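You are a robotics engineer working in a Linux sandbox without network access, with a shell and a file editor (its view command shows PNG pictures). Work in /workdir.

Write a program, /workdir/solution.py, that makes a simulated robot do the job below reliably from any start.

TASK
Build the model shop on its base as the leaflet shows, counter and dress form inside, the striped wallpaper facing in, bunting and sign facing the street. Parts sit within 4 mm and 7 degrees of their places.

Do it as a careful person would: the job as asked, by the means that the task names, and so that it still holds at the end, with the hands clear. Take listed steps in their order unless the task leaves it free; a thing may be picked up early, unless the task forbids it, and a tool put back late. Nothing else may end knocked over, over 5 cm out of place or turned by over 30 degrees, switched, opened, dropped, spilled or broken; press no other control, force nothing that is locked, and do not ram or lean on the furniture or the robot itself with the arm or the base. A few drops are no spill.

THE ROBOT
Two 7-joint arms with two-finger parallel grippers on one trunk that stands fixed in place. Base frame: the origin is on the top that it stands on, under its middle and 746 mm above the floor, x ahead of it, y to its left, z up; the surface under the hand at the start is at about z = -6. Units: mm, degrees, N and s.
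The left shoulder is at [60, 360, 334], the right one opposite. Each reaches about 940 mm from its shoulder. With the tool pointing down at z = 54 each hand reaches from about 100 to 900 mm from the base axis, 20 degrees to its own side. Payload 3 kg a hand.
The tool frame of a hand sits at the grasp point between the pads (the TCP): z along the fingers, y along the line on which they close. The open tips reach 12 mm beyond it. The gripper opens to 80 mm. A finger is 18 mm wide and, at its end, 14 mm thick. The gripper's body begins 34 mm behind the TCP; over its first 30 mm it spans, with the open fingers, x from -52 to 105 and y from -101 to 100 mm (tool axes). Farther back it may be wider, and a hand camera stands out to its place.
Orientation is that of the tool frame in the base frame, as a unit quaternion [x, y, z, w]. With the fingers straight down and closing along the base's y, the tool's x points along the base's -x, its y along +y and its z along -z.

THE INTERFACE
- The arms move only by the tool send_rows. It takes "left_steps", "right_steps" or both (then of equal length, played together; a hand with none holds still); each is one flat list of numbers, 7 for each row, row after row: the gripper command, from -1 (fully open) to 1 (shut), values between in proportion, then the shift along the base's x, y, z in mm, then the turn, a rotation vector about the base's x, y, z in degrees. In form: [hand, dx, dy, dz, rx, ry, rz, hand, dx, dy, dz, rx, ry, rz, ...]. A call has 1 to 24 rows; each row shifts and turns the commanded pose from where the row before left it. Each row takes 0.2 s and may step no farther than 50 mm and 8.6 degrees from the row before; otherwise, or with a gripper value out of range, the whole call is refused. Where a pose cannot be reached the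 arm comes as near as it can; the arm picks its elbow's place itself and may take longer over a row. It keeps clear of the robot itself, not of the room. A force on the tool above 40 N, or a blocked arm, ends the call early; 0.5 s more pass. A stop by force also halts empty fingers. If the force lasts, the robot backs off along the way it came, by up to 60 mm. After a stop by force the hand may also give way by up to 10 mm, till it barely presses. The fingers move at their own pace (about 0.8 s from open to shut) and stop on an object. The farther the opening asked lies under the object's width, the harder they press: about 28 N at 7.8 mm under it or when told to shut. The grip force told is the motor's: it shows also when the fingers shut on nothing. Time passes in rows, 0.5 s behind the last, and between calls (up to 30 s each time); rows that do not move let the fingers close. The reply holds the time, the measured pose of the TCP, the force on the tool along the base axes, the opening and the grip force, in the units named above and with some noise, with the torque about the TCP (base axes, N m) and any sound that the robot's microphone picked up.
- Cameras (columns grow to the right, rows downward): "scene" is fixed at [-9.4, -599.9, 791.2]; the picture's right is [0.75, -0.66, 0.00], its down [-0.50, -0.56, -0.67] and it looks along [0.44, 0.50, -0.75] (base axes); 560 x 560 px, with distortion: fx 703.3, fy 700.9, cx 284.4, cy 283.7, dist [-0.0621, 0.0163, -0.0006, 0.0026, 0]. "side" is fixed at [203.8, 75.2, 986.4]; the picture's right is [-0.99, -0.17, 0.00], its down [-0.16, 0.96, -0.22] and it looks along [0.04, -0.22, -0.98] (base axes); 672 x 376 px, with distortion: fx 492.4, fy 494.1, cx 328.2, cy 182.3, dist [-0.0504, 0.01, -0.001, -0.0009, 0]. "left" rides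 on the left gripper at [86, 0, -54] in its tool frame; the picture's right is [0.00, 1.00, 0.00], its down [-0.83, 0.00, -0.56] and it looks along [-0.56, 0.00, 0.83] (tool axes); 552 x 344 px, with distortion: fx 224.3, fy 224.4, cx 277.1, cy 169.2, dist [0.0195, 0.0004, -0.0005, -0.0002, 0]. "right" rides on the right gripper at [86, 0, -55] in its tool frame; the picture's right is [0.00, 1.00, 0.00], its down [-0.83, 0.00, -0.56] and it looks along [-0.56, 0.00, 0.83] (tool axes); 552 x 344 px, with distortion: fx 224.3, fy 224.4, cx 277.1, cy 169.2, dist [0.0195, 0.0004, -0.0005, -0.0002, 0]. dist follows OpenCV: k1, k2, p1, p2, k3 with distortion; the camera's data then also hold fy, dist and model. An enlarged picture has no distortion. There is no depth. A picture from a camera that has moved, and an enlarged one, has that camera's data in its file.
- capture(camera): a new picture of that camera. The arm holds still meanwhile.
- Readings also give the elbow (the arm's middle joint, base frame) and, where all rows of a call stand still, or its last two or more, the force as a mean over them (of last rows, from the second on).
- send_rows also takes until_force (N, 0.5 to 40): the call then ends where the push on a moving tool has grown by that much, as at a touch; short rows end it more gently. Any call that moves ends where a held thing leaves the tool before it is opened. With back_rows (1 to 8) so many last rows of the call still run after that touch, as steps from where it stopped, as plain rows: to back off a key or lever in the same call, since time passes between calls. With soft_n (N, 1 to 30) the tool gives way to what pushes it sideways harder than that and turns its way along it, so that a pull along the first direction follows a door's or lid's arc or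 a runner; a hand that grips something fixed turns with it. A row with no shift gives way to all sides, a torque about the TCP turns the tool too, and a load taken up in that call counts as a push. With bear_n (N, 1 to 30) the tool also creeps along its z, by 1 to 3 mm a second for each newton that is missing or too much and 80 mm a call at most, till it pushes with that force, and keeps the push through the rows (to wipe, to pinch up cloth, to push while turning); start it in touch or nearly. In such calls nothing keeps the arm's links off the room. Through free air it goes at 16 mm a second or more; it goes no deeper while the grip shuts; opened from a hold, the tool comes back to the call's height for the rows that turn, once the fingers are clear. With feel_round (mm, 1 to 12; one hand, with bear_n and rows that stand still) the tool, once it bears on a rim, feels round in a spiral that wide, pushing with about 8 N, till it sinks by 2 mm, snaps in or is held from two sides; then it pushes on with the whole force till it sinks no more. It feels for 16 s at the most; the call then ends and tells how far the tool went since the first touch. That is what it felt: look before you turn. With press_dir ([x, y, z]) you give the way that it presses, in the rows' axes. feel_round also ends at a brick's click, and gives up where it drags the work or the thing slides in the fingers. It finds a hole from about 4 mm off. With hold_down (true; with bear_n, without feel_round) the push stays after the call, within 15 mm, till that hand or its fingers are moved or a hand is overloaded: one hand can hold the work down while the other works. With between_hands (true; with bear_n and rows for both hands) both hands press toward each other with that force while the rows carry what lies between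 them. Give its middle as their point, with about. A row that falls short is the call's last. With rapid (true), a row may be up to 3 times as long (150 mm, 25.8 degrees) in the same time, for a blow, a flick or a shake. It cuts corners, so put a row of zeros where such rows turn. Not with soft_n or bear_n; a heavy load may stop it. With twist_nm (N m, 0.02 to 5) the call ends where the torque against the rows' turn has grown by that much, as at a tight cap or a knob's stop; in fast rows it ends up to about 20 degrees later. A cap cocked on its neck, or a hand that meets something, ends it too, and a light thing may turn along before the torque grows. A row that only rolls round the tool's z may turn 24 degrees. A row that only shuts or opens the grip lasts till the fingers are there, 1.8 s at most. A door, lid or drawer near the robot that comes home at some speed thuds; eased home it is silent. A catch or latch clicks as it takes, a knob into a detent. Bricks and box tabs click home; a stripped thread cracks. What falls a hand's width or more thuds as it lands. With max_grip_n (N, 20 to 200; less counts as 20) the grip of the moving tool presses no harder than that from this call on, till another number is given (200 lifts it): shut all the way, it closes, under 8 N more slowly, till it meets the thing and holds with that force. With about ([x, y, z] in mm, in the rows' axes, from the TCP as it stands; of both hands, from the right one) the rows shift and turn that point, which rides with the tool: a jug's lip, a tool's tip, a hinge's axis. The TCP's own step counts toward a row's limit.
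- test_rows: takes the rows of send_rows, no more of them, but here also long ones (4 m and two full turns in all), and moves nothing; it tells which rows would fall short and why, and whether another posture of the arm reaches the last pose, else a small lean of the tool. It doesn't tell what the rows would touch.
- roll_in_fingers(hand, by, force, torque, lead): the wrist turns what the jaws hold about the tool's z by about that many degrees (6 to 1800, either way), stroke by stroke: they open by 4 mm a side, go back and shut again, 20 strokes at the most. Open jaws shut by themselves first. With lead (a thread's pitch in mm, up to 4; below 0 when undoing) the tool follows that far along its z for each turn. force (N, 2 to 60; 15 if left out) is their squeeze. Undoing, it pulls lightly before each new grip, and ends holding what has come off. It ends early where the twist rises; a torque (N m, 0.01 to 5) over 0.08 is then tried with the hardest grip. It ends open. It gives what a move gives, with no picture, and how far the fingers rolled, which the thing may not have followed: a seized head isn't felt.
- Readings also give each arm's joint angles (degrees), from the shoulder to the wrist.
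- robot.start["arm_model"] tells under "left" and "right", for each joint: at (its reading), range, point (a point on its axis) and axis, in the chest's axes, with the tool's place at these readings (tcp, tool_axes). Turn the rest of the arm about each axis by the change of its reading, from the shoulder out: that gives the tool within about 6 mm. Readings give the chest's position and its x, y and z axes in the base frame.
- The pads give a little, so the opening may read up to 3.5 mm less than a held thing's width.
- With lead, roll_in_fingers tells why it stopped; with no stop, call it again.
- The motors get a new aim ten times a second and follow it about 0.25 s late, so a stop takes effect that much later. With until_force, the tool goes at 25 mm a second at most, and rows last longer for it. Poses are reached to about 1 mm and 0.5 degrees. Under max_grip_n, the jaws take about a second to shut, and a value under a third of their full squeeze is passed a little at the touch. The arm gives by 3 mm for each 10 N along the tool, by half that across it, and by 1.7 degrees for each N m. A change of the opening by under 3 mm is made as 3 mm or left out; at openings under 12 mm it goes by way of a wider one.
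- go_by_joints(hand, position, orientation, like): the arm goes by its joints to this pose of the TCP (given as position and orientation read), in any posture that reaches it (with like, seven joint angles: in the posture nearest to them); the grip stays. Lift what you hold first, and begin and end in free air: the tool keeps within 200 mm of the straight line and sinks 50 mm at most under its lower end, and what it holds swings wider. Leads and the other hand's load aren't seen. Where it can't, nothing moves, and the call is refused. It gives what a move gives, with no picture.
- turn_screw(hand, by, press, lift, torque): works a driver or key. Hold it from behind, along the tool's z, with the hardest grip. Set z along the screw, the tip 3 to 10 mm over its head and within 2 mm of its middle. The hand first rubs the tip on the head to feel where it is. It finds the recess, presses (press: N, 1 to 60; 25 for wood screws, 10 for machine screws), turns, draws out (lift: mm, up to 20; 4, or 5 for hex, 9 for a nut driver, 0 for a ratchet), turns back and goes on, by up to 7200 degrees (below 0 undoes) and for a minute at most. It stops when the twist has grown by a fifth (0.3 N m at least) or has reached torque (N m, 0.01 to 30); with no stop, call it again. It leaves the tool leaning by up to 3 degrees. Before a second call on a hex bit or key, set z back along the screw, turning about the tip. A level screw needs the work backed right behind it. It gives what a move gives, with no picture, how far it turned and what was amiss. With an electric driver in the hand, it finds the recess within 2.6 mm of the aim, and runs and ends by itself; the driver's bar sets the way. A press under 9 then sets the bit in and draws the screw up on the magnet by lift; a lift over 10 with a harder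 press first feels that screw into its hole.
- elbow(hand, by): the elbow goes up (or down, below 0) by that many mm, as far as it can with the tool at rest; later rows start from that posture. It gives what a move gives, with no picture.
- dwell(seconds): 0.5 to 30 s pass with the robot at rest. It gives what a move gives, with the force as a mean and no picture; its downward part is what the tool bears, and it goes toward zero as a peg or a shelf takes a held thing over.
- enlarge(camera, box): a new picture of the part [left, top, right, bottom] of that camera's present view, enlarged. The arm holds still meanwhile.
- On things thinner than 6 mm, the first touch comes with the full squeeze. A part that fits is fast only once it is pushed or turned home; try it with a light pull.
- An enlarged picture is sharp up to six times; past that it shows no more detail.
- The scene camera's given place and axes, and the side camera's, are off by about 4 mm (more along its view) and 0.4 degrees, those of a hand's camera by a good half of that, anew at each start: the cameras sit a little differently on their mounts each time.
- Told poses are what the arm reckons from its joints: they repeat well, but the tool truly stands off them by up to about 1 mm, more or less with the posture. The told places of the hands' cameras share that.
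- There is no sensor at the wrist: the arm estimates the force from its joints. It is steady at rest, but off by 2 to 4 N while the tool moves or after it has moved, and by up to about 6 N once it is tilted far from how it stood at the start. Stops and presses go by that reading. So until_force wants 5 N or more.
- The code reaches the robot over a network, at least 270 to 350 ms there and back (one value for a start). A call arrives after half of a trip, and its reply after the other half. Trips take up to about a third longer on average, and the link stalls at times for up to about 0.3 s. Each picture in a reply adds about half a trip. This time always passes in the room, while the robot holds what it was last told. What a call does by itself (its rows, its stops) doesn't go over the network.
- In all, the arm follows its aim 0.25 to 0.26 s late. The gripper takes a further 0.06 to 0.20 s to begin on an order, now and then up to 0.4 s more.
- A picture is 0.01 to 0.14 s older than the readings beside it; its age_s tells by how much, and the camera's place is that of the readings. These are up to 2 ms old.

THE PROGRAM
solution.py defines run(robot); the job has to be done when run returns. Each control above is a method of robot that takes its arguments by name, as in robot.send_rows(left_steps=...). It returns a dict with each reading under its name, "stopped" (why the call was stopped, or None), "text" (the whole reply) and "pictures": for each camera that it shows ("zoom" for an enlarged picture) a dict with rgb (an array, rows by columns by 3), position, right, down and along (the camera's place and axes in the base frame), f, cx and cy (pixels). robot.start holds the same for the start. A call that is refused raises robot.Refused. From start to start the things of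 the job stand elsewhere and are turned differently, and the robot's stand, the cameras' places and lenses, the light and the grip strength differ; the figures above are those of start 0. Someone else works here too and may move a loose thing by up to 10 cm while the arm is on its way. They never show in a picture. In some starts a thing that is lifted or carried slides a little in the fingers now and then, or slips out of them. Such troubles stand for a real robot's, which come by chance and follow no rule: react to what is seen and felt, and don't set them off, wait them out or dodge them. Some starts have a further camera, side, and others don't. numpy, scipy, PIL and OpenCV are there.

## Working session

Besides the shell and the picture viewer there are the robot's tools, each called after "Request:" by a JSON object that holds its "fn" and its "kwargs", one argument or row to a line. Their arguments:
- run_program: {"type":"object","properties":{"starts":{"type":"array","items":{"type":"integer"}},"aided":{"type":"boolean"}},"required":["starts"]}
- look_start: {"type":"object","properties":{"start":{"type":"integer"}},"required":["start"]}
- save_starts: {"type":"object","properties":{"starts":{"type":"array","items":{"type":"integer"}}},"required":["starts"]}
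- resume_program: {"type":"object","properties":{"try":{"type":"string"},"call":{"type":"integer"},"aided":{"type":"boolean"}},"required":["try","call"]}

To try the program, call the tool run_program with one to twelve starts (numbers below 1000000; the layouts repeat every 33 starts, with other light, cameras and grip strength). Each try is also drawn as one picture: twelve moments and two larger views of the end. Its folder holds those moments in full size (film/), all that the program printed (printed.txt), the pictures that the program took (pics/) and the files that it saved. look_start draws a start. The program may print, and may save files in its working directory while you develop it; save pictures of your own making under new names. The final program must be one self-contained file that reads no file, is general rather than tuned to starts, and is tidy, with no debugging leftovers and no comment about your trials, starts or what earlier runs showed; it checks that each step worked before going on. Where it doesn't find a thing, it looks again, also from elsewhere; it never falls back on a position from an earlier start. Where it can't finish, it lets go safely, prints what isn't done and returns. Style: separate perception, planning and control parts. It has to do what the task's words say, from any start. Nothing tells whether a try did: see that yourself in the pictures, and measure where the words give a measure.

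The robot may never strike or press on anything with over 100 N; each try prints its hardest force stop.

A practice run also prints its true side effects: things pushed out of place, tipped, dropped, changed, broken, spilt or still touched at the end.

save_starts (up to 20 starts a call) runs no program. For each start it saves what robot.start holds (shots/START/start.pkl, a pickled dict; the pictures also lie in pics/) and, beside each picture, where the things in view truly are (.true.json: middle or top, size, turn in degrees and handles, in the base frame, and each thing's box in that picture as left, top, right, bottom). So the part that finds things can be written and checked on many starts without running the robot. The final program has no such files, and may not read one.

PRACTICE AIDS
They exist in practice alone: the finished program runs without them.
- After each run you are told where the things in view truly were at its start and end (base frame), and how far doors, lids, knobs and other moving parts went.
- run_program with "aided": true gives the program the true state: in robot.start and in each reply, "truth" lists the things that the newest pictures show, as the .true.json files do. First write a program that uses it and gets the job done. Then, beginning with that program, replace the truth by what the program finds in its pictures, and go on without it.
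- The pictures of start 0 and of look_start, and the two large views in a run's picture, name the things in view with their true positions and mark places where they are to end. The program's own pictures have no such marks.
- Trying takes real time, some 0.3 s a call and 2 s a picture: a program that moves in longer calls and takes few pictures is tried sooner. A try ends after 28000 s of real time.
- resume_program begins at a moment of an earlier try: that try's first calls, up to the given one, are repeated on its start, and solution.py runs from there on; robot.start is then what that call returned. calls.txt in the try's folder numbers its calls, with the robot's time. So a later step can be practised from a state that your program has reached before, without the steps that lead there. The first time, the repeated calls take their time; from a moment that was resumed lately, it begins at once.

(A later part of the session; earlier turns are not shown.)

```bash
cd /workdir && cat dev/src/20_world* dev/src/30_picture* dev/src/32_edges*
```

```text
CARD_LEAN = 31.0
ROBOT_FEET = Boxes.spanning((-100, 160, -460, -260, -20, 0), (-100, 160, 260, 460, -20, 0), (-55, 55, -55, 55, -20, 0))
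COLUMNS = Boxes.spanning((-100, 115, -415, -305, 0, 400), (-100, 115, 305, 415, 0, 400), (-60, 20, -30, 30, 0, 400))
WORK_MIDDLE = np.array([350.0, -150.0])


def backdrop(bands):
    """The leaflets, which lean back from their feet at (x, from y, to y), and the walls beyond."""
    boxes = Boxes.spanning((800, 900, -1500, 1500, -50, 1500), (150, 900, 500, 900, -50, 1500))
    for x, low, high in bands:
        boxes += Boxes.spanning((0, 200, low, high, -50, 315)).moved(pose(x, ry=CARD_LEAN))
    return boxes


@dataclass
class Goal:
    """A place for a part: in the frame of its support or, with none, on the bare table."""
    support: Thing
    place: np.ndarray
    turns: tuple
    entry: float = 0.0
    sidestep: float = 0.0

    def pose(self, turn):
        return (self.support.pose if self.support else np.eye(4)) @ self.place @ pose(rz=turn)


class World:
    """What is known of the table and of the things on it."""

    def __init__(self):
        self.table = 0.0
        self.backdrop = backdrop([(470, -1500, 1500)])
        self.base, self.rack = Thing("base", BASE), Thing("rack", RACK)
        self.parts = kit_parts()
        self.things = {thing.name: thing for thing in [self.base, self.rack, *self.parts]}

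    def set_scale(self, scale):
        for thing in self.things.values():
            thing.scale = scale

    def seat(self, part):
        """Where the part belongs."""
        return Goal(self.things[part.support], pose(*np.multiply(part.seat, part.scale)), part.turns,
                    part.entry * part.scale, part.sidestep)

    def berth(self, part):
        return Goal(self.rack, pose(*np.multiply(part.berth, part.scale)), part.turns if part.shape.round else (0,),
                    part.entry * part.scale)

    def seated_pose(self, part):
        return self.seat(part).pose(part.turns[0])

    def riders(self, thing):
        """The parts that stand in or on this thing."""
        near = [part for part in self.parts if part.carrier == thing.name]
        return near + [rider for part in near for rider in self.riders(part)]

    def board_under(self, thing):
        """The base, rack or roof that a thing stands in, or else the thing itself."""
        while isinstance(thing, Part) and thing.carrier and thing.shape is not ROOF:
            thing = self.things[thing.carrier]
        return thing

    def held(self, hand):
        return next((part for part in self.parts if part.hold and part.hold.hand == hand), None)

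    def follow(self, thing, before):
        """Take the riders along with a thing that was believed to be at the pose before."""
        for part in self.riders(thing):
            part.pose = thing.pose @ inverse(before) @ part.pose

    def imagined(self):
        """A copy in which things may be moved about."""
        return copy.deepcopy(self, {id(thing.shape): thing.shape for thing in self.things.values()})

    def boards(self, without=None):
        boxes = Boxes.spanning()
        for board in (self.base, self.rack):
            if board.pose is not None and board is not without:
                boxes += board.box().moved(board.pose)
        return boxes

    def blockers(self, thing):
        """What may hide this thing."""
        return self.clutter([thing]) + self.boards(thing).moved(pose(z=-0.5))

    def floor(self):
        """What the finger tips may come close to."""
        return Boxes.spanning((-1000, 1000, -1500, 1500, self.table - 100, self.table)) + ROBOT_FEET + self.boards()

    def clutter(self, without=()):
        boxes = self.backdrop
        for part in self.parts:
            if part.pose is not None and part not in without:
                boxes += part.box().moved(part.pose)
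        return boxes


# =============================================================================
# Perception: pictures
# =============================================================================

class Picture:
    """A picture of a hand's camera.

    mount: the camera's error on the hand, which calibration fills in.
    tool: the pose of that hand; robot: blocks for the parts of the robot that may stand in the view.
    """

    def __init__(self, data, mount):
        self.mount, self.tool, self.robot = mount, None, None
        self.rgb = np.asarray(data["rgb"], np.uint8)
        self.focal, self.centre = data["f"], np.array([data["cx"], data["cy"]])
        self.size = np.array(self.rgb.shape[1::-1])
        self.told = np.eye(4)
        self.told[:3, :3] = Rotation.from_matrix(np.c_[data["right"], data["down"], data["along"]]).as_matrix()
        self.told[:3, 3] = data["position"]

    @property
    def camera(self):
        return self.told @ pose(*self.mount)

    @cached_property
    def light(self):
        """Linear in the light that fell, so that blurred edges lie where they should."""
        return (self.rgb.astype(np.float32) / 255) ** 2.2

    def pixels(self, seen):
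        """Pixels of points that are given in the camera's frame."""
        return self.centre + self.focal * seen[..., :2] / np.maximum(seen[..., 2:], 1.0)

    def project(self, points):
        return self.pixels(apply(inverse(self.camera), points))

    def inside(self, pixels, border=0.0):
        return ((pixels > border) & (pixels < self.size - 1 - border)).all(-1)

    def on_level(self, pixels, z):
        """Where the rays through these pixels meet the level z."""
        camera = self.camera
        flat = (np.asarray(pixels, float) - self.centre) / self.focal
        rays = np.concatenate([flat, np.ones_like(flat[..., :1])], -1) @ camera[:3, :3].T
        return camera[:3, 3] + rays * (z - camera[2, 3]) / np.minimum(rays[..., 2:], -1e-3)

    def sample(self, image, pixels):
        rows = pixels.reshape(-1, pixels.shape[-2], 2).astype(np.float32)
        values = cv2.remap(image, rows[..., 0], rows[..., 1], cv2.INTER_LINEAR, borderMode=cv2.BORDER_REPLICATE)
        return values.reshape(pixels.shape[:-1] + image.shape[2:])


# =============================================================================
# Perception: fitting the kit's shapes to the edges in pictures
# =============================================================================

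HOLE_PLAY = 0.2
PAD_MIDDLE = 4.0


@dataclass
class Edges:
    """Points on a shape's edges. faces are the two normals there; dark points into a hole."""
    points: np.ndarray
    along: np.ndarray
    faces: np.ndarray
    dark: np.ndarray

    def __getitem__(self, chosen):
        return Edges(self.points[chosen], self.along[chosen], self.faces[chosen], self.dark[chosen])

    def __len__(self):
        return len(self.points)


def side_faces(shape):
    low, high = shape.rings[:-1], shape.rings[1:]
    return unit(np.cross(np.roll(low, -1, 1) - low, high - low))


@cache
def edges_of(shape):
    rings, sides = shape.rings, side_faces(shape)
    cap = np.tile(UP, (1, rings.shape[1], 1))
    faces = np.concatenate([-cap, sides, cap])
    none = np.zeros(3)
    lines = [(*line, none) for group in ((rings, np.roll(rings, -1, 1), faces[:-1], faces[1:]),
                                         (rings[:-1], rings[1:], sides, np.roll(sides, 1, 1)))
             for line in zip(*(part.reshape(-1, 3) for part in group))]
    for x, y, length, width in shape.holes:
        corners = (x, y, shape.top) + np.array([(1, 1, 0), (-1, 1, 0), (-1, -1, 0), (1, -1, 0)]) * (
            length / 2 + HOLE_PLAY, width / 2 + HOLE_PLAY, 0)
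        lines += [(a, b, UP, UP, np.cross(UP, unit(b - a))) for a, b in zip(corners, np.roll(corners, -1, 0))]
    samples = []
    for a, b, first, second, dark in lines:
        length = norm(b - a)
        count = int(np.ceil(length / 2 if length < 4 else np.sqrt(length) * 1.5))
        samples += [(a + (b - a) * (k + 1) / (count + 1), unit(b - a), (first, second), dark) for k in range(count)]
    return Edges(*map(np.array, zip(*samples)))


def hides_itself(shape, eye, points):
    """Which points on the shape it hides from the eye, both in its own frame."""
    hidden = np.zeros(len(points), bool)
    starts = points + 0.4 * unit(eye - points)
    for low, high, sides in zip(shape.rings[:-1], shape.rings[1:], side_faces(shape)):
        if high[0, 2] > low[0, 2]:
            normals = np.vstack([sides, -UP, UP])
            outside = starts @ normals.T - np.r_[dot(sides, low), -low[0, 2], high[0, 2]] + 0.1
            closing = (starts - eye) @ normals.T
            with np.errstate(divide="ignore", invalid="ignore"):
                crossing = outside / closing
            enter = np.where(closing > 0, crossing, 0).max(1)
            hidden |= np.maximum(enter, 0) < np.where(closing < 0, crossing, 1).min(1)
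    return hidden


def visible_edges(thing, picture, blockers=None):
    """The outline, the creases and the holes of a thing that a picture shows."""
    edges, eye = edges_of(thing.shape), picture.camera[:3, 3]
    own_eye = apply(inverse(thing.pose), eye) / thing.scale
    facing = dot(edges.faces, unit(own_eye - edges.points)[:, None])
    sharp = (dot(edges.faces[:, 0], edges.faces[:, 1]) < 0.6) | edges.dark.any(1)
    edges = edges[(facing.max(1) > 0) & ((facing.min(1) <= 0) | sharp & (facing.min(1) > 0.1))]
    points = apply(thing.pose, edges.points * thing.scale)
    seen = picture.inside(picture.project(points), 4) & ((points - eye) @ picture.camera[:3, 2] > 20)
    seen[seen] = ~hides_itself(thing.shape, own_eye, edges.points[seen])
    seen[seen] = ~picture.robot.hide(eye, points[seen])
    if blockers is not None:
        seen[seen] = ~blockers.hide(eye, points[seen], 0.8)
    return edges[seen]


def finger_outline(opening):
    """The fingers as they stand in their own camera's view."""
    inner = opening / 2
    return Boxes.spanning(*[(-half, half, side * (inner + near), side * (inner + far), z0, z1) for side in (-1, 1)
                            for half, near, far, z0, z1 in ((10, 0.3, 15.5, -7.5, 13), (11.5, 8, 22, -19, -7),
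                                                            (12, 13, 28, -40, -19))])


def normals_in_picture(thing, picture, edges):
    """Pixels of the edges, unit normals there (into the hole, at a hole's rim), and pixels for each mm."""
    def pixels(points):
        return picture.project(apply(thing.pose, points * thing.scale))

    at = pixels(edges.points)
    normals = unit(pixels(edges.points + edges.along) - at)[:, ::-1] * (1, -1)
    normals *= np.where(dot(pixels(edges.points + edges.dark) - at, normals) < 0, -1, 1)[:, None]
    depth = (apply(thing.pose, edges.points * thing.scale) - picture.camera[:3, 3]) @ picture.camera[:3, 2]
    return at, normals, picture.focal / depth


def edge_profiles(picture, pixels, normals, dark, reach):
    """Offsets across the edges, in pixels, and how strong an edge there is at each."""
    offsets = np.arange(-np.ceil(reach) - 2, np.ceil(reach) + 2.1, 0.5)
    lines = pixels[:, None] + offsets[:, None] * normals[:, None]
    sideways = (normals[:, ::-1] * (1, -1))[:, None]
    light = np.mean([picture.sample(picture.light, lines + k * sideways) for k in (-3, -1.5, 0, 1.5, 3)], 0)
    slope = ndimage.gaussian_filter1d(light, 2.0, axis=1, order=1) / (light.mean(1, keepdims=True) + 0.02) * 5
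    strength = np.where(dark[:, None], np.maximum(-slope.mean(-1), 0), norm(slope) / np.sqrt(3))
    return offsets, strength


def match_edges(thing, picture, edges, reach):
    """Look up to reach mm across each edge for it: pixels found, normals, weights, and pixels for each mm."""
    pixels, normals, density = normals_in_picture(thing, picture, edges)
    span = np.maximum(reach * density, 2.5)
    offsets, strength = edge_profiles(picture, pixels, normals, edges.dark.any(1), span.max())
    before, here, after = strength[:, :-2], strength[:, 1:-1], strength[:, 2:]
    away = offsets[1:-1] / span[:, None]
    merit = np.sqrt(here) * np.exp(-away ** 2) * ((here >= before) & (here > after) & (np.abs(away) <= 1))
    pick = np.arange(len(edges)), merit.argmax(1)
    before, here, after = before[pick], here[pick], after[pick]
    offset = offsets[1:-1][pick[1]] + 0.25 * (before - after) / np.minimum(before - 2 * here + after, -1e-6)
    weights = np.clip((here - 0.04) / 0.16, 0, 1) * (merit[pick] > 0)
    return pixels + np.clip(offset, -span, span)[:, None] * normals, normals, weights, density


@dataclass
class Fit:
    """met tells, for each view and each point on its edges, whether the picture has an edge there."""
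    values: np.ndarray
    met: list

    @property
    def share(self):
        return np.concatenate(self.met).mean() if self.met else 0.0

    @property
    def worst_share(self):
        return min((met.mean() for met in self.met if len(met) > 20), default=1.0)


def fit_edges(views, place, sigmas, reaches):
    """Find the values that lay things' edges on those of the pictures.

    views: (thing, picture, blockers); place(values) sets poses, scales or mounts; sigmas: how well the
    values, which begin at 0, are known before.
    """
    values, sigmas = np.zeros(len(sigmas)), np.asarray(sigmas, float)
    for reach in reaches:
        place(values)
        matches = []
        for thing, picture, blockers in views:
            edges = visible_edges(thing, picture, blockers)
            if len(edges):
                matches.append((thing, picture, edges.points, *match_edges(thing, picture, edges, reach)))
        if not matches:
            return Fit(values, [])
        found = np.concatenate([match[5] for match in matches])
        noise = np.concatenate([np.hypot(0.12 * reach + 0.05, 0.4 / match[6]) for match in matches])

        def misses(trial):
            place(trial)
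            return np.concatenate([
                dot(picture.project(apply(thing.pose, points * thing.scale)) - pixels, normals) / density
                for thing, picture, points, pixels, normals, _, density in matches]) / noise

        miss = misses(values)
        slopes = np.array([misses(values + step) - miss for step in np.diag(sigmas) * 1e-3]).T * 1e3
        change = np.zeros(len(values))
        for _ in range(6):
            weighted = slopes.T * found / (1 + ((miss + slopes @ change) / 2) ** 2) ** 2 / 3
            information = weighted @ slopes + np.eye(len(values))
            change = -np.linalg.solve(information, weighted @ miss + values / sigmas)
        values = values + change * sigmas
    met = found * (np.abs(misses(values)) < 2.5)
    return Fit(values, np.split(met, np.cumsum([len(match[5]) for match in matches])[:-1]))


def fit_pose(thing, pictures, sigmas, blockers, reaches, frame):
    """Refine a thing's pose. sigmas: x, y, z, rx, ry, rz in the frame, and perhaps the scale."""
    start, scale = inverse(frame) @ thing.pose, thing.scale
    spin = start[:3, 2] * thing.shape.round

    def place(values):
        thing.pose = frame @ pose(*values[:3], *(values[3:6] - spin * (spin @ values[3:6]))) @ start
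        thing.scale = scale * (1 + values[6:].sum())

    return fit_edges([(thing, picture, blockers) for picture in pictures], place, np.maximum(sigmas, 1e-4), reaches)


def fit_standing(thing, pictures, blockers, reaches):
    """Refine the pose of a thing that rests on a level; height and tilt take up the arm's own errors."""
    return fit_pose(thing, pictures, (3, 3, 0.8, 0.1, 0.1, 3), blockers, reaches, pose(*thing.pose[:3, 3]))


def fit_held(part, tool, picture, sigmas, blockers, reaches, sags, swings=(0,)):
    """Refine the pose of a held part, which may have sagged and swung between the pads."""
    pads = pose(*apply(tool, PAD_MIDDLE * UP), rz=np.degrees(np.arctan2(-tool[0, 1], tool[1, 1])))
    start, found = inverse(pads) @ part.pose, []
    for sag, swing in itertools.product(sags, swings):
        part.pose = pads @ pose(z=-sag, ry=swing) @ start
        fit = fit_pose(part, [picture], np.maximum(sigmas, (0, 0, 1.5 * (sag > 0), 0, 0, 0)), blockers, reaches, pads)
        found.append((fit.share - 0.1 * bool(sag or swing), fit, part.pose))
    _, fit, part.pose = max(found, key=first)
    if fit is not found[0][1]: note("SAG", np.array([f[0] for f in found]))  #DBG
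    return fit


def fit_mount(base, pictures, scale_doubt):
    """Find how a camera sits on its hand, and the base's pose and scale, from pictures all round the base."""
    start, scale, mount = base.pose, base.scale, pictures[0].mount
    told = [picture.told for picture in pictures]

    def place(values):
        base.pose, base.scale = start @ pose(*values[:6]), scale * (1 + values[6])
        mount[:] = values[7:13]
        for picture, T, error in zip(pictures, told, values[13:].reshape(-1, 6)):
            picture.told = T @ pose(*error)

    sigmas = [4, 4, 4, 0.1, 0.1, 2, scale_doubt] + [2] * 3 + [0.25] * 3 + ([0.3] * 3 + [0.06] * 3) * len(pictures)
    return fit_edges([(base, picture, None) for picture in pictures], place, sigmas, (7, 4, 2.5, 1.5, 0.8, 0.5))
```

```bash
cd /workdir && cat dev/src/40_kin* dev/src/45_space* dev/src/50_plan*
```

```text
# =============================================================================
# Planning: the arms
# =============================================================================

MIRROR = np.diag([1.0, -1.0, 1.0, 1.0])
LINKS = [pose(x=a, rx=twist) @ pose(z=d) for a, d, twist in [
    (0, 334, 0), (0, 0, -90), (0, 316, 90), (82.5, 0, 90), (-82.5, 384, -90), (0, 0, 90), (88, 0, 90)]]
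FLANGE_TO_TCP = pose(z=207, rz=180)
PEDESTAL = np.array([60.0, -360.0, 0.0])
JOINT_SIGN = np.array([1, 1, 1, -1, 1, -1, 1])
JOINT_ZERO = np.array([0, 0, 0, 0, 0, 180, 0])
JOINT_LOW = np.array([-164, -99, -164, 6, -164, -33, -209])
JOINT_HIGH = np.array([164, 99, 164, 174, 164, 179, 119])

# Balls (x, y, z, radius) that cover each link; 8 is the hand, in the tool frame.
LINK_BALLS = {
    0: [(0, 0, 30, 58), (0, 0, 105, 60), (-80, 0, 45, 70)],
    1: [(0, -75, 0, 55), (0, -30, 0, 58), (0, 0, -120, 60), (0, 0, -170, 57), (0, -25, -65, 58)],
    2: [(0, 0, 30, 58), (0, 0, 75, 55), (0, -120, 0, 60), (0, -170, 0, 58), (0, -65, 25, 58)],
    3: [(0, 0, -60, 55), (0, 0, -100, 58), (82, 60, 0, 52), (82, 20, 0, 54), (40, 30, -35, 55)],
    4: [(0, 0, 20, 54), (0, 0, 60, 52), (-82, 95, 0, 58), (-82, 60, 0, 55), (-40, 35, 30, 55)],
    5: [(0, 35, 0, 50), (0, 80, 0, 48), (0, 0, -220, 56), (0, 35, -175, 46), (0, 70, -135, 34),
        (0, 85, -95, 34), (0, 90, -50, 38)],
    6: [(0, 0, 5, 48), (45, 10, 0, 48), (88, 35, 0, 46), (88, -10, 0, 46)],
    8: [(0, 0, -130, 46), (0, -55, -122, 30), (0, 55, -122, 30), (86, 0, -56, 24), (55, 0, -75, 12),
        (-36, 0, -67, 24), (0, 0, -8, 14)] + [(0, y, z, 25) for y in (-77, -38, 0, 38, 77) for z in (-55, -80)],
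}
BALL_LINK = np.array([link for link, balls in LINK_BALLS.items() for _ in balls])
BALL_PLACE = np.array([[*ball[:3], 1] for balls in LINK_BALLS.values() for ball in balls], float)
BALL_RADIUS = np.array([ball[3] for balls in LINK_BALLS.values() for ball in balls], float)
# The mast between the arms, which leans back.
POST_BALLS = np.array([(-0.3 * (z - 100), 0, z, 32) for z in range(185, 900, 45)], float)
# The zones round the feet of the arms and of the mast, out of which the robot keeps its hands.
KEEP_OFF = np.array([(60, y, z, radius) for y in (-360, 360)
                     for z, radius in ((25, 95), (65, 103), (95, 103), (125, 103), (165, 90), (210, 78))]
                    + [(0, 0, z, radius) for z, radius in ((15, 50), (50, 42), (80, 40), (110, 40), (145, 32))], float)


def link_frames(hand, joints):
    """Frames 0 to 7 and the tool frame, for any array of postures."""
    angles = np.radians(JOINT_SIGN * np.asarray(joints, float) + JOINT_ZERO)
    T = np.broadcast_to(pose(*PEDESTAL), angles.shape[:-1] + (4, 4))
    frames = [T]
    for k, link in enumerate(LINKS):
        spin = np.zeros(T.shape)
        spin[..., 0, 0] = spin[..., 1, 1] = np.cos(angles[..., k])
        spin[..., 1, 0] = np.sin(angles[..., k])
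        spin[..., 0, 1] = -spin[..., 1, 0]
        spin[..., 2, 2] = spin[..., 3, 3] = 1
        T = T @ link @ spin
        frames.append(T)
    frames = np.stack(frames + [T @ FLANGE_TO_TCP], -3)
    return MIRROR @ frames if hand == "left" else frames


def tool_pose(hand, joints):
    T = link_frames(hand, joints)[..., 8, :, :]
    return T @ MIRROR if hand == "left" else T


def arm_balls(hand, joints):
    return dot(link_frames(hand, joints)[..., BALL_LINK, :3, :], BALL_PLACE[:, None, :])


def postures(hand, T, wrist_angles=np.arange(-204.0, 119.0, 6.0)):
    """All postures within the joint limits that put the tool at T, one row each."""
    flange = (MIRROR @ T @ MIRROR if hand == "left" else T) @ inverse(FLANGE_TO_TCP)
    q7, bend, flip = (g.ravel() for g in np.meshgrid(np.radians(wrist_angles), [1, -1], [1, -1]))
    c7, s7 = np.cos(q7)[:, None], np.sin(q7)[:, None]
    x6, y6 = c7 * flange[:3, 0] - s7 * flange[:3, 1], -flange[:3, 2]
    reach = flange[:3, 3] - 88 * x6 - PEDESTAL - 334 * UP
    upper, fore = np.hypot(316, 82.5), np.hypot(384, 82.5)
    with np.errstate(invalid="ignore", divide="ignore"):
        q4 = (-np.arctan2(82.5, 316) - np.arctan2(82.5, 384)
              - np.arccos((dot(reach, reach) - upper ** 2 - fore ** 2) / (2 * upper * fore)))
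        c4, s4 = np.cos(q4)[:, None], np.sin(q4)[:, None]
        across, along = 316 * s4 + 82.5 * c4 - 82.5, 316 * c4 - 82.5 * s4 + 384
        u, v = dot(reach, x6), reach @ y6
        q6 = np.arctan2(u, v) + bend * np.arccos(along[:, 0] / np.hypot(u, v))
        c6, s6 = np.cos(q6)[:, None], np.sin(q6)[:, None]
        z5, x5 = s6 * x6 + c6 * y6, c6 * x6 - s6 * y6
        x4 = (reach - along * z5) / across
        q5 = np.arctan2(-dot(x5, np.cross(x4, z5)), dot(x5, x4))
        z3, x3 = s4 * x4 + c4 * z5, c4 * x4 - s4 * z5
        q1, q2 = np.arctan2(flip * z3[:, 1], flip * z3[:, 0]), flip * np.arccos(np.clip(z3[:, 2], -1, 1))
        x2 = np.stack([np.cos(q2) * np.cos(q1), np.cos(q2) * np.sin(q1), -np.sin(q2)], -1)
        q3 = np.arctan2(np.cos(q1) * x3[:, 1] - np.sin(q1) * x3[:, 0], dot(x3, x2))
        joints = (np.degrees(np.stack([q1, q2, q3, q4, q5, q6, q7], -1)) - JOINT_ZERO) * JOINT_SIGN
        joints[:, 5] = wrap(joints[:, 5] - 73) + 73
        return joints[((joints > JOINT_LOW) & (joints < JOINT_HIGH)).all(1)]

# =============================================================================
# Planning: free space
# =============================================================================

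OTHER = {"left": "right", "right": "left"}
CAMERA_TILT = 34.2
CAMERA_IN_TOOL = np.array([86.0, 0.0, -54.5])
HAND_BODY = (Boxes.spanning((-21, 21, -95, 95, -45, -34), (-21, 21, -102, 102, -112, -45), (-45, 45, -45, 45, -150, -100),
                            (-52, -20, -17, 17, -84, -46), (20, 80, -8, 8, -100, -68))
             + Boxes.spanning((-13, 13, -17, 17, -26, 0)).moved(pose(*CAMERA_IN_TOOL, ry=-CAMERA_TILT) @ pose(x=-1, z=1)))
MOVING_BALLS = (BALL_LINK >= 2) & (BALL_LINK <= 6)
EASY_POSTURE = np.array([0.0, 0.0, 0.0, 120.0, 0.0, 60.0, -45.0])
JOINT_WEIGHT = np.array([1.5, 2.0, 1.2, 1.2, 0.7, 0.7, 0.3])
# Postures in which an arm waits, turned away from the work, while the other one moves.
RESTS = {"left": np.array([[0, -38, 0, 142, 0, 76, -45]], float),
         "right": np.array([[-41, -28, -19, 138, -9, 69, -9], [-79, -25, 0, 137, 0, 68, -35],
                            [0, -45, -50, 136, -33, 79, 12]], float)}


def hand_boxes(opening, spare=0.0):
    """The hand in its tool frame; the fingers also cover the spare opening."""
    inner, outer = opening / 2, (opening + spare) / 2
    fingers = [(-half, half, side * inner, side * (outer + thick), z0, z1) for side in (-1, 1)
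               for half, thick, z0, z1 in ((9.2, 14.5, -7, 10), (7, 14.5, 9, 12.3), (10.5, 21, -19, -7),
                                           (10.5, 27, -35, -19))]
    return Boxes.spanning(*fingers) + HAND_BODY


def tool_frame(heading, lean=0.0):
    """The fingers point down and then lean toward the heading, which is where the camera looks."""
    return pose(rz=heading) @ pose(ry=180 - lean)


def strain(joints):
    """How awkward postures are: far from the easy one, or near the end of a joint's travel."""
    room = np.minimum(joints - JOINT_LOW - (0, 0, 0, 25, 0, 0, 0), JOINT_HIGH - (0, 0, 0, -8, 0, 25, 0) - joints)
    return ((np.maximum(25 - room, 0) / 10) ** 2).sum(-1) + (((joints - EASY_POSTURE) / 100) ** 2) @ JOINT_WEIGHT / 2


def travel(a, b):
    return norm((np.asarray(a) - b) * JOINT_WEIGHT)


def ball_gap(centres, radii, others, other_radii):
    squares = dot(centres, centres)[..., None] + dot(others, others)[..., None, :] - 2 * centres @ others.swapaxes(-1, -2)
    return (np.sqrt(np.maximum(squares, 0)) - radii[:, None] - other_radii).min((-1, -2))


def tool_gap(obstacles, tool, T):
    """Distance from the blocks of a tool to the obstacles, for any array of its poses."""
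    poses = T[..., None, :, :] @ tool.poses
    halves = np.broadcast_to(tool.halves, poses.shape[:-2] + (3,))
    return obstacles.gaps(poses.reshape(-1, 4, 4), halves.reshape(-1, 3)).reshape(poses.shape[:-2]).min(-1)


def seen_from(T, points):
    return (points - T[..., None, :3, 3]) @ T[..., :3, :3]


def keep_off_gap(tool, T):
    return (tool.distances(seen_from(T, KEEP_OFF[:, :3])).min(-1) - KEEP_OFF[:, 3]).min(-1)


class Space:
    """The free space of one arm while the other stands still. bare and load are blocks in the tool frame."""

    def __init__(self, hand, obstacles, other_joints, bare, load=None):
        self.hand, self.obstacles, self.bare, self.load = hand, obstacles, bare, load
        self.other = arm_balls(OTHER[hand], other_joints)

    def arm_gap(self, joints):
        """Room that postures leave beyond the margins to the robot itself and to the things."""
        balls = arm_balls(self.hand, joints)
        outer, inner = BALL_LINK >= 5, (BALL_LINK == 1) | (BALL_LINK == 2)
        free, links = balls[..., BALL_LINK >= 2, :], balls[..., MOVING_BALLS, :]
        radii = BALL_RADIUS[BALL_LINK >= 2]
        return np.min([
            ball_gap(balls[..., outer, :], BALL_RADIUS[outer], balls[..., inner, :], BALL_RADIUS[inner]) - 22,
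            ball_gap(free, radii, self.other[BALL_LINK > 0], BALL_RADIUS[BALL_LINK > 0]) - 24,
            ball_gap(free, radii, POST_BALLS[:, :3], POST_BALLS[:, 3]) - 12,
            3 * keep_off_gap(self.bare, tool_pose(self.hand, joints)),
            (self.obstacles.distances(links).min(-1) - BALL_RADIUS[MOVING_BALLS]).min(-1) - 25], 0)

    def gap(self, joints, margin=25.0):
        T = tool_pose(self.hand, joints)
        gaps = [self.arm_gap(joints), tool_gap(self.obstacles, self.bare, T) - margin]
        if self.load:
            robot = np.concatenate([self.other, POST_BALLS[:, :3]])
            radii = np.concatenate([BALL_RADIUS, POST_BALLS[:, 3]])
            gaps += [(self.load.distances(seen_from(T, robot))[..., 0] - radii).min(-1) - margin,
                     tool_gap(self.obstacles + COLUMNS, self.load, T) - margin]
        return np.min(gaps, 0)

    def best_posture(self, poses, near=None):
        """(cost, posture at the first pose) to run through the poses in straight lines, or None."""
        chain = first = postures(self.hand, poses[0])
        costs = np.zeros(len(first))
        for T in poses:
            if not len(first):
                return None
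            options = postures(self.hand, T)
            if not len(options):
                return None
            steps = travel(chain[:, None], options)
            chain = options[steps.argmin(1)]
            costs = np.maximum(costs, strain(chain))
            keep = (steps.min(1) < 75) & (costs < 9)
            first, chain, costs = first[keep], chain[keep], costs[keep]
            gaps = self.arm_gap(chain)
            costs = np.maximum(costs, strain(chain) + (np.maximum(25 - gaps, 0) / 15) ** 2)
            first, chain, costs = first[gaps > 0], chain[gaps > 0], costs[gaps > 0]
        if not len(first):
            return None
        if near is not None:
            costs = costs + travel(first, near) / 500
        return costs.min(), first[costs.argmin()]

    def route(self, start, goal, seed=0):
        """Postures that lead from start to goal in straight joint moves, or None."""
        least = min(0.0, self.gap(np.array([start, goal])).min() - 1)

        def passes(a, b):
            return self.gap(np.linspace(a, b, int(travel(a, b) / 4) + 2)).min() >= least

        if passes(start, goal):
            return [goal]
        random = np.random.default_rng(seed)
        reached = [[], []]
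        for spread in (15, 25, 40, 40, 60, 60):
            vias = start + random.uniform(size=(150, 1)) * (goal - start) + random.normal(0, spread, (150, 7))
            vias = np.clip(vias, JOINT_LOW + 25, JOINT_HIGH - 15)
            vias = vias[(self.gap(vias) > 10) & (tool_pose(self.hand, vias)[:, 0, 3] > -50)]
            for via in vias[np.argsort(travel(vias, start) + travel(vias, goal))][:25]:
                ends = [passes(start, via), passes(via, goal)]
                if all(ends):
                    return [via, goal]
                if any(ends):
                    reached[ends.index(True)].append(via)
        for a, b in sorted(itertools.product(*reached), key=lambda pair: travel(*pair))[:100]:
            if passes(a, b):
                return [a, b, goal]
        return None


# =============================================================================
# Planning: grasps
# =============================================================================

LEANS = (0, 12, -12, 22, -22, 30, -30, 40, -40, 50, -50, 58, -58)
PICK_SPARE = 14.0
RELEASE_SPARE = 8.0
EASY = 2.5


@dataclass
class Access:
    """A way straight down to a tool pose: the other arm's rest, and the posture above."""
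    cost: float
    hand: str
    rest: np.ndarray
    above: np.ndarray


@dataclass
class Plan:
    """How a part gets from where it is to its goal. grip is the tool's pose in the part's frame."""
    cost: float
    grip: np.ndarray
    width: float
    goal: Goal
    turn: float
    pick: Access
    place: Access


@dataclass
class Slide:
    """A thing's way over the table, and the loose parts that stand in it."""
    thing: Thing
    way: np.ndarray
    blockers: list


def cheapest_first(plans):
    return sorted(plans, key=lambda plan: plan.cost)


def grips(part, lean):
    """(price, tool pose in the part's frame, width) of the ways to take a part from above."""
    tips = 4.3 * np.cos(np.radians(lean)) + 5 * abs(np.sin(np.radians(lean))) + 4.5
    for (x, z, direction, width), side in itertools.product(part.pads, (-90, 90)):
        height = max(z * part.scale, part.entry * part.scale + tips + 2)
        grip = pose(x * part.scale, 0, height) @ tool_frame(direction + side, lean) @ pose(z=-PAD_MIDDLE)
        if tool_gap(part.box(), HAND_BODY, grip) > 4:
            yield (lean / 22) ** 2 + abs(x) / 25 + (width > 30) * 0.5, grip, width * part.scale


def view_pose(target, heading, lean, distance):
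    """The tool's pose at which its camera looks at the target."""
    frame = tool_frame(heading, lean)
    camera = frame @ pose(*CAMERA_IN_TOOL, ry=-CAMERA_TILT)
    return shifted(frame, target - camera[:3, 3] - distance * camera[:3, 2])


def blindness(tool, foot, clutter):
    """0 where a hand's camera sees a part's foot well; more where it looks along the part, or is hidden."""
    eye = apply(tool, CAMERA_IN_TOOL)
    return 1.5 * (angle_between(eye - foot[:3, 3], foot[:3, 2]) < 24) + 4 * clutter.hide(eye, apply(foot, [12 * UP]), 4)[0]


class Planner:
    def __init__(self, world):
        self.world = world

    def view(self, hand, points, wishes, hiders, other_joints, near):
        """The posture that shows the points nearly as one of the wishes (heading, lean, distance) asks, or None."""
        space = Space(hand, self.world.clutter() + self.world.floor(), other_joints, hand_boxes(80))
        best = (np.inf, None)
        changes = itertools.product(np.arange(-45, 46, 22.5), (0, -17, 17, -34), (0, 50, 110, 200))
        changes = sorted((abs(c[0]) / 40 + abs(c[1]) / 15 + c[2] / 70, c) for c in changes)
        for (price, change), wish in itertools.product(changes, wishes):
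            T = view_pose(points.mean(0), *np.add(wish, change))
            hidden = hiders.hide(apply(T, CAMERA_IN_TOOL), points).mean()
            price += 6 * hidden
            if price + 1 < best[0] and hidden < 0.75 and tool_gap(space.obstacles, space.bare, T) > 30:
                found = space.best_posture([T], near)
                if found and found[0] + price < best[0]:
                    best = found[0] + price, found[1]
        return best[1]

    def lift(self, foot):
        """The shift that takes a part from this pose to above everything near it, and away from the arms' feet."""
        height = max(50.0, self.world.table + 115 * self.world.base.scale + 20 - foot[2, 3])
        away = min((foot[:3, 3] - KEEP_OFF[:, :3]) * (1, 1, 0), key=norm)
        slants = norm(away) < 190 and foot[2, 3] < self.world.table + 3
        return height * (UP + 0.4 * slants * unit(away))

    def access(self, hand, poses, tool, lift, clutter, floor, most=np.inf):
        """The best way down to the first of the tool poses, on through them and up again, or None."""
        poses = np.reshape(poses, (-1, 4, 4))
        path = [shifted(poses[0], up) for up in np.linspace(lift, 0, 7)] + list(poses[1:])
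        fingers, body = tool[:8], tool[8:]
        if keep_off_gap(tool, poses).min() < 0 or tool_gap(floor + clutter, tool, poses).min() < 1.2:
            return None
        clearance = min(tool_gap(clutter, body, np.array(path)).min(), 3 * tool_gap(clutter, fingers, np.array(path)).min())
        price, best = (max(11 - clearance, 0) / 5) ** 2, None
        path = [path[0], path[4], *poses] + [shifted(poses[-1], lift)] * (len(poses) > 1)
        for k, rest in enumerate(RESTS[OTHER[hand]]):
            if clearance < 2.5 or price + 0.5 * k + 0.8 > (best.cost if best else most):
                break
            found = Space(hand, clutter + floor, rest, tool).best_posture(path)
            if found and (best is None or found[0] + price + 0.5 * k < best.cost):
                best = Access(found[0] + price + 0.5 * k, hand, rest, found[1])
        return best

    def surroundings(self, part):
        return self.world.clutter([part] + [self.world.things[part.support]] * part.shape.round), self.world.floor()

    def grasp(self, hand, foot, grip, tool, around, most=np.inf):
        """The best access to a part whose foot is at this pose, or None."""
        price = blindness(foot @ grip, foot, around[0])
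        found = self.access(hand, foot @ grip, tool, self.lift(foot), *around, most - price)
        return found and replace(found, cost=found.cost + price)

    def plans(self, part, goal):
        """Ways to carry the part to the goal; the best first."""
        around, known, plans = self.surroundings(part), {}, []

        def access(hand, foot, grip, width, spare):
            key = (hand, spare, round(width), *((foot @ grip)[:3].round(2) + 0.0).ravel())
            if key not in known:
                known[key] = self.grasp(hand, foot, grip, hand_boxes(width, spare), around)
            return known[key]

        def endings(price, hand, grip, width, pick=None):
            places = {turn: access(hand, goal.pose(turn), grip, width, RELEASE_SPARE) for turn in goal.turns}
            return cheapest_first(Plan(price + place.cost + travel((pick or place).above, place.above) / 400,
                                       grip, width, goal, turn, pick, place) for turn, place in places.items() if place)

        if part.hold:
            return endings(0, part.hold.hand, inverse(part.hold.pose), part.hold.width)
        for lean in LEANS:
            for (price, grip, width), hand in itertools.product(grips(part, lean), OTHER):
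                if len(plans) < 3 or cheapest_first(plans)[0].cost > price + 1.5:
                    if pick := access(hand, part.pose, grip, width, PICK_SPARE):
                        plans += endings(price + pick.cost, hand, grip, width, pick)[:1]
        return cheapest_first(plans)

    def reach_cost(self, part, foot, enough, most):
        """How awkward it is to hold the part at this pose; exact only between enough and most."""
        around, spare = self.surroundings(part), PICK_SPARE if foot is part.pose else RELEASE_SPARE
        for lean in LEANS:
            if most > max(enough, (lean / 22) ** 2):
                for (price, grip, width), hand in itertools.product(grips(part, lean), OTHER):
                    found = most > enough and self.grasp(hand, foot, grip, hand_boxes(width, spare), around, most - price)
                    most = min(most, price + found.cost) if found else most
        return most

    def hemmed_in(self):
        """The loose parts that would be hard to take up once the shop has grown."""
        world, hemmed = self.world.imagined(), []
        for part, original in zip(world.parts, self.world.parts):
            if part.loose:
                later = Planner(world).reach_cost(part, part.pose, 8, 20)
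                if later > 8 and self.reach_cost(original, original.pose, 0, 20) < later - 2:
                    hemmed.append(original)
            part.pose = world.seated_pose(part)
        return hemmed

    def awkwardness(self, base_pose, most, aside=()):
        """How awkward the seats would be, all told, with the base at this pose and some parts set aside."""
        world = self.world.imagined()
        world.base.pose = base_pose
        steps, total = [], 0.0
        for part, original in zip(world.parts, self.world.parts):
            steps.append((part, None if original in aside else part.pose))
            part.pose = world.seated_pose(part)
        for part, before in reversed(steps):
            if total < most and not part.placed:
                seat, part.pose = part.pose, before
                cost = Planner(world).reach_cost(part, seat, EASY, EASY + min(12, most - total))
                total += max(cost - EASY, 0) * (1.5 if part.berth else 1)
        return total

    def slides(self, thing, moves):
        """For each move (x, y, turn), the way with the fewest loose parts in it, or None."""
        world = self.world
        loose = [part for part in world.parts if part is not thing and part.loose]
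        fixed = world.clutter([thing, *loose, *world.riders(thing)]) + world.boards(thing) + COLUMNS
        room = min(8.0, tool_gap(fixed, thing.box(), thing.pose) - 0.5)
        share = np.linspace(0, 1, 11)
        for x, y, turn in moves:
            options = []
            for gone, turned in ((share, share), (np.minimum(2 * share, 1), np.maximum(2 * share - 1, 0))):
                way = np.array([thing.pose @ pose(x * a, y * a, rz=turn * b) for a, b in zip(gone, turned)])
                if tool_gap(fixed, thing.box(), way).min() > room:
                    gaps = [tool_gap(part.box().moved(part.pose), thing.box(), way) for part in loose]
                    options.append(Slide(thing, way, [part for part, gap in zip(loose, gaps)
                                                      if gap.min() < min(10, gap[0] - 0.5)]))
            yield min(options, key=lambda slide: len(slide.blockers), default=None)

    def base_slide(self, handle):
        """A slide of the base, by a part seated in it, that brings the seats into easy reach; None if it needs none."""
        world, base = self.world, self.world.base
        best, most = None, self.awkwardness(base.pose, 40) - 1
        steps = np.arange(-200, 201, 25)
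        moves = np.array(list(itertools.product(steps, steps, range(-120, 121, 15))))
        ends = np.array([base.pose @ pose(x, y, rz=turn) for x, y, turn in moves])
        elbow_room = (ends @ np.transpose([(-78, -190, 90, 1), (-18, -190, 90, 1), (60, -110, 60, 1),
                                           (-90, 50, 60, 1), (90, 50, 60, 1)]))[:, :3].swapaxes(1, 2)
        crowding = (np.maximum(180 - COLUMNS.distances(elbow_room).min(-1), 0) ** 2
                    + 2 * np.maximum(90 - world.backdrop.distances(elbow_room).min(-1), 0) ** 2).sum(1) / 6000
        effort = norm(moves) / 150 + np.maximum(norm(ends[:, :2, 3] - WORK_MIDDLE) - 150, 0) / 40
        order = np.argsort(crowding + effort)
        order = order[tool_gap(world.boards(base) + world.backdrop + COLUMNS, base.box(), ends[order]) > 3][:500]
        options = [(k, slide, effort[k] + 0.8 * len(slide.blockers))
                   for k, slide in zip(order, self.slides(base, moves[order])) if slide] if most > 2.5 else []
        tried = []
        for k, slide, price in sorted(options, key=lambda option: crowding[option[0]] + option[2]):
            if len(tried) < 25 and price + 1.5 < most and all(norm(moves[k] - other) > 38 for other in tried):
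                tried.append(moves[k])
                cost = price + self.awkwardness(ends[k], most - price, slide.blockers)
                if cost < most - 0.2 and self.pulls(slide, handle):
                    best, most = slide, cost
        return best

    def roof_slide(self, roof):
        """A slide that takes the roof to where a hand can get round it, or None."""
        start = roof.pose
        moves = sorted(itertools.product(range(-90, 91, 30), range(-100, 101, 25), [0]), key=norm)[1:]
        slides = [slide for slide in self.slides(roof, moves) if slide]
        for slide in sorted(slides, key=lambda s: len(s.blockers) + norm((s.way[-1] - start)[:3, 3]) / 60):
            world = self.world.imagined()
            for part in slide.blockers:
                world.things[part.name].pose = None
            moved = world.things[roof.name]
            moved.pose = slide.way[-3]
            if Planner(world).plans(moved, world.seat(moved)) and self.pulls(slide):
                return slide
        return None

    def pulls(self, slide, handle=None):
        """Plans that draw a thing along by a handle, or else with the finger tips on its top; the best first."""
        part, plans = handle or slide.thing, []
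        clutter = self.world.clutter([part, *slide.blockers, *self.world.riders(slide.thing)])
        way = slide.way @ inverse(slide.way[0]) @ part.pose
        for lean in LEANS[:7]:
            presses = [((lean / 15) ** 2, pose(z=part.shape.top * part.scale + 13) @ tool_frame(heading, lean), 0)
                       for heading in range(0, 360, 30)]
            for (price, grip, width), hand in itertools.product(grips(part, lean) if handle else presses, OTHER):
                found = self.access(hand, way @ grip, hand_boxes(width, PICK_SPARE), self.lift(part.pose),
                                    clutter, self.world.floor())
                if found:
                    plans.append(Plan(price + found.cost, grip, width, None, 0, found, found))
            if len(plans) > 2:
                break
        return cheapest_first(plans)

    def set_aside(self, part, keep_free=Boxes.spanning()):
        """Ways to stand the part where the hands have room round it; the best first."""
        world = self.world
        spots = np.array([(x, y, world.table + 10) for x in range(130, 540, 15) for y in range(-480, 300, 15)])
        shop = Boxes.spanning((-85, 85, -50, 55, 0, 110)).moved(world.base.pose)
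        tall = (world.clutter([part]) + COLUMNS + shop).distances(spots + 45 * UP).min(1)
        low = (world.clutter([part]) + world.boards() + ROBOT_FEET + keep_free).distances(spots).min(1)
        low -= norm(part.shape.half) * part.scale
        merit = np.minimum(tall, 130) + np.minimum(low, 110) - norm(spots[:, :2] - WORK_MIDDLE) / 6
        chosen, ways = [], []
        for k in np.argsort(-merit):
            if low[k] > 12 and len(chosen) < (2 if ways else 6) and all(norm(spots[k] - other) > 70 for other in chosen):
                chosen.append(spots[k])
                spot = pose(*spots[k, :2], world.table, rz=yaw_of(part.pose))
                ways += self.plans(part, Goal(None, spot, tuple(range(0, 360, 30))))[:3]
        return cheapest_first(ways)
```

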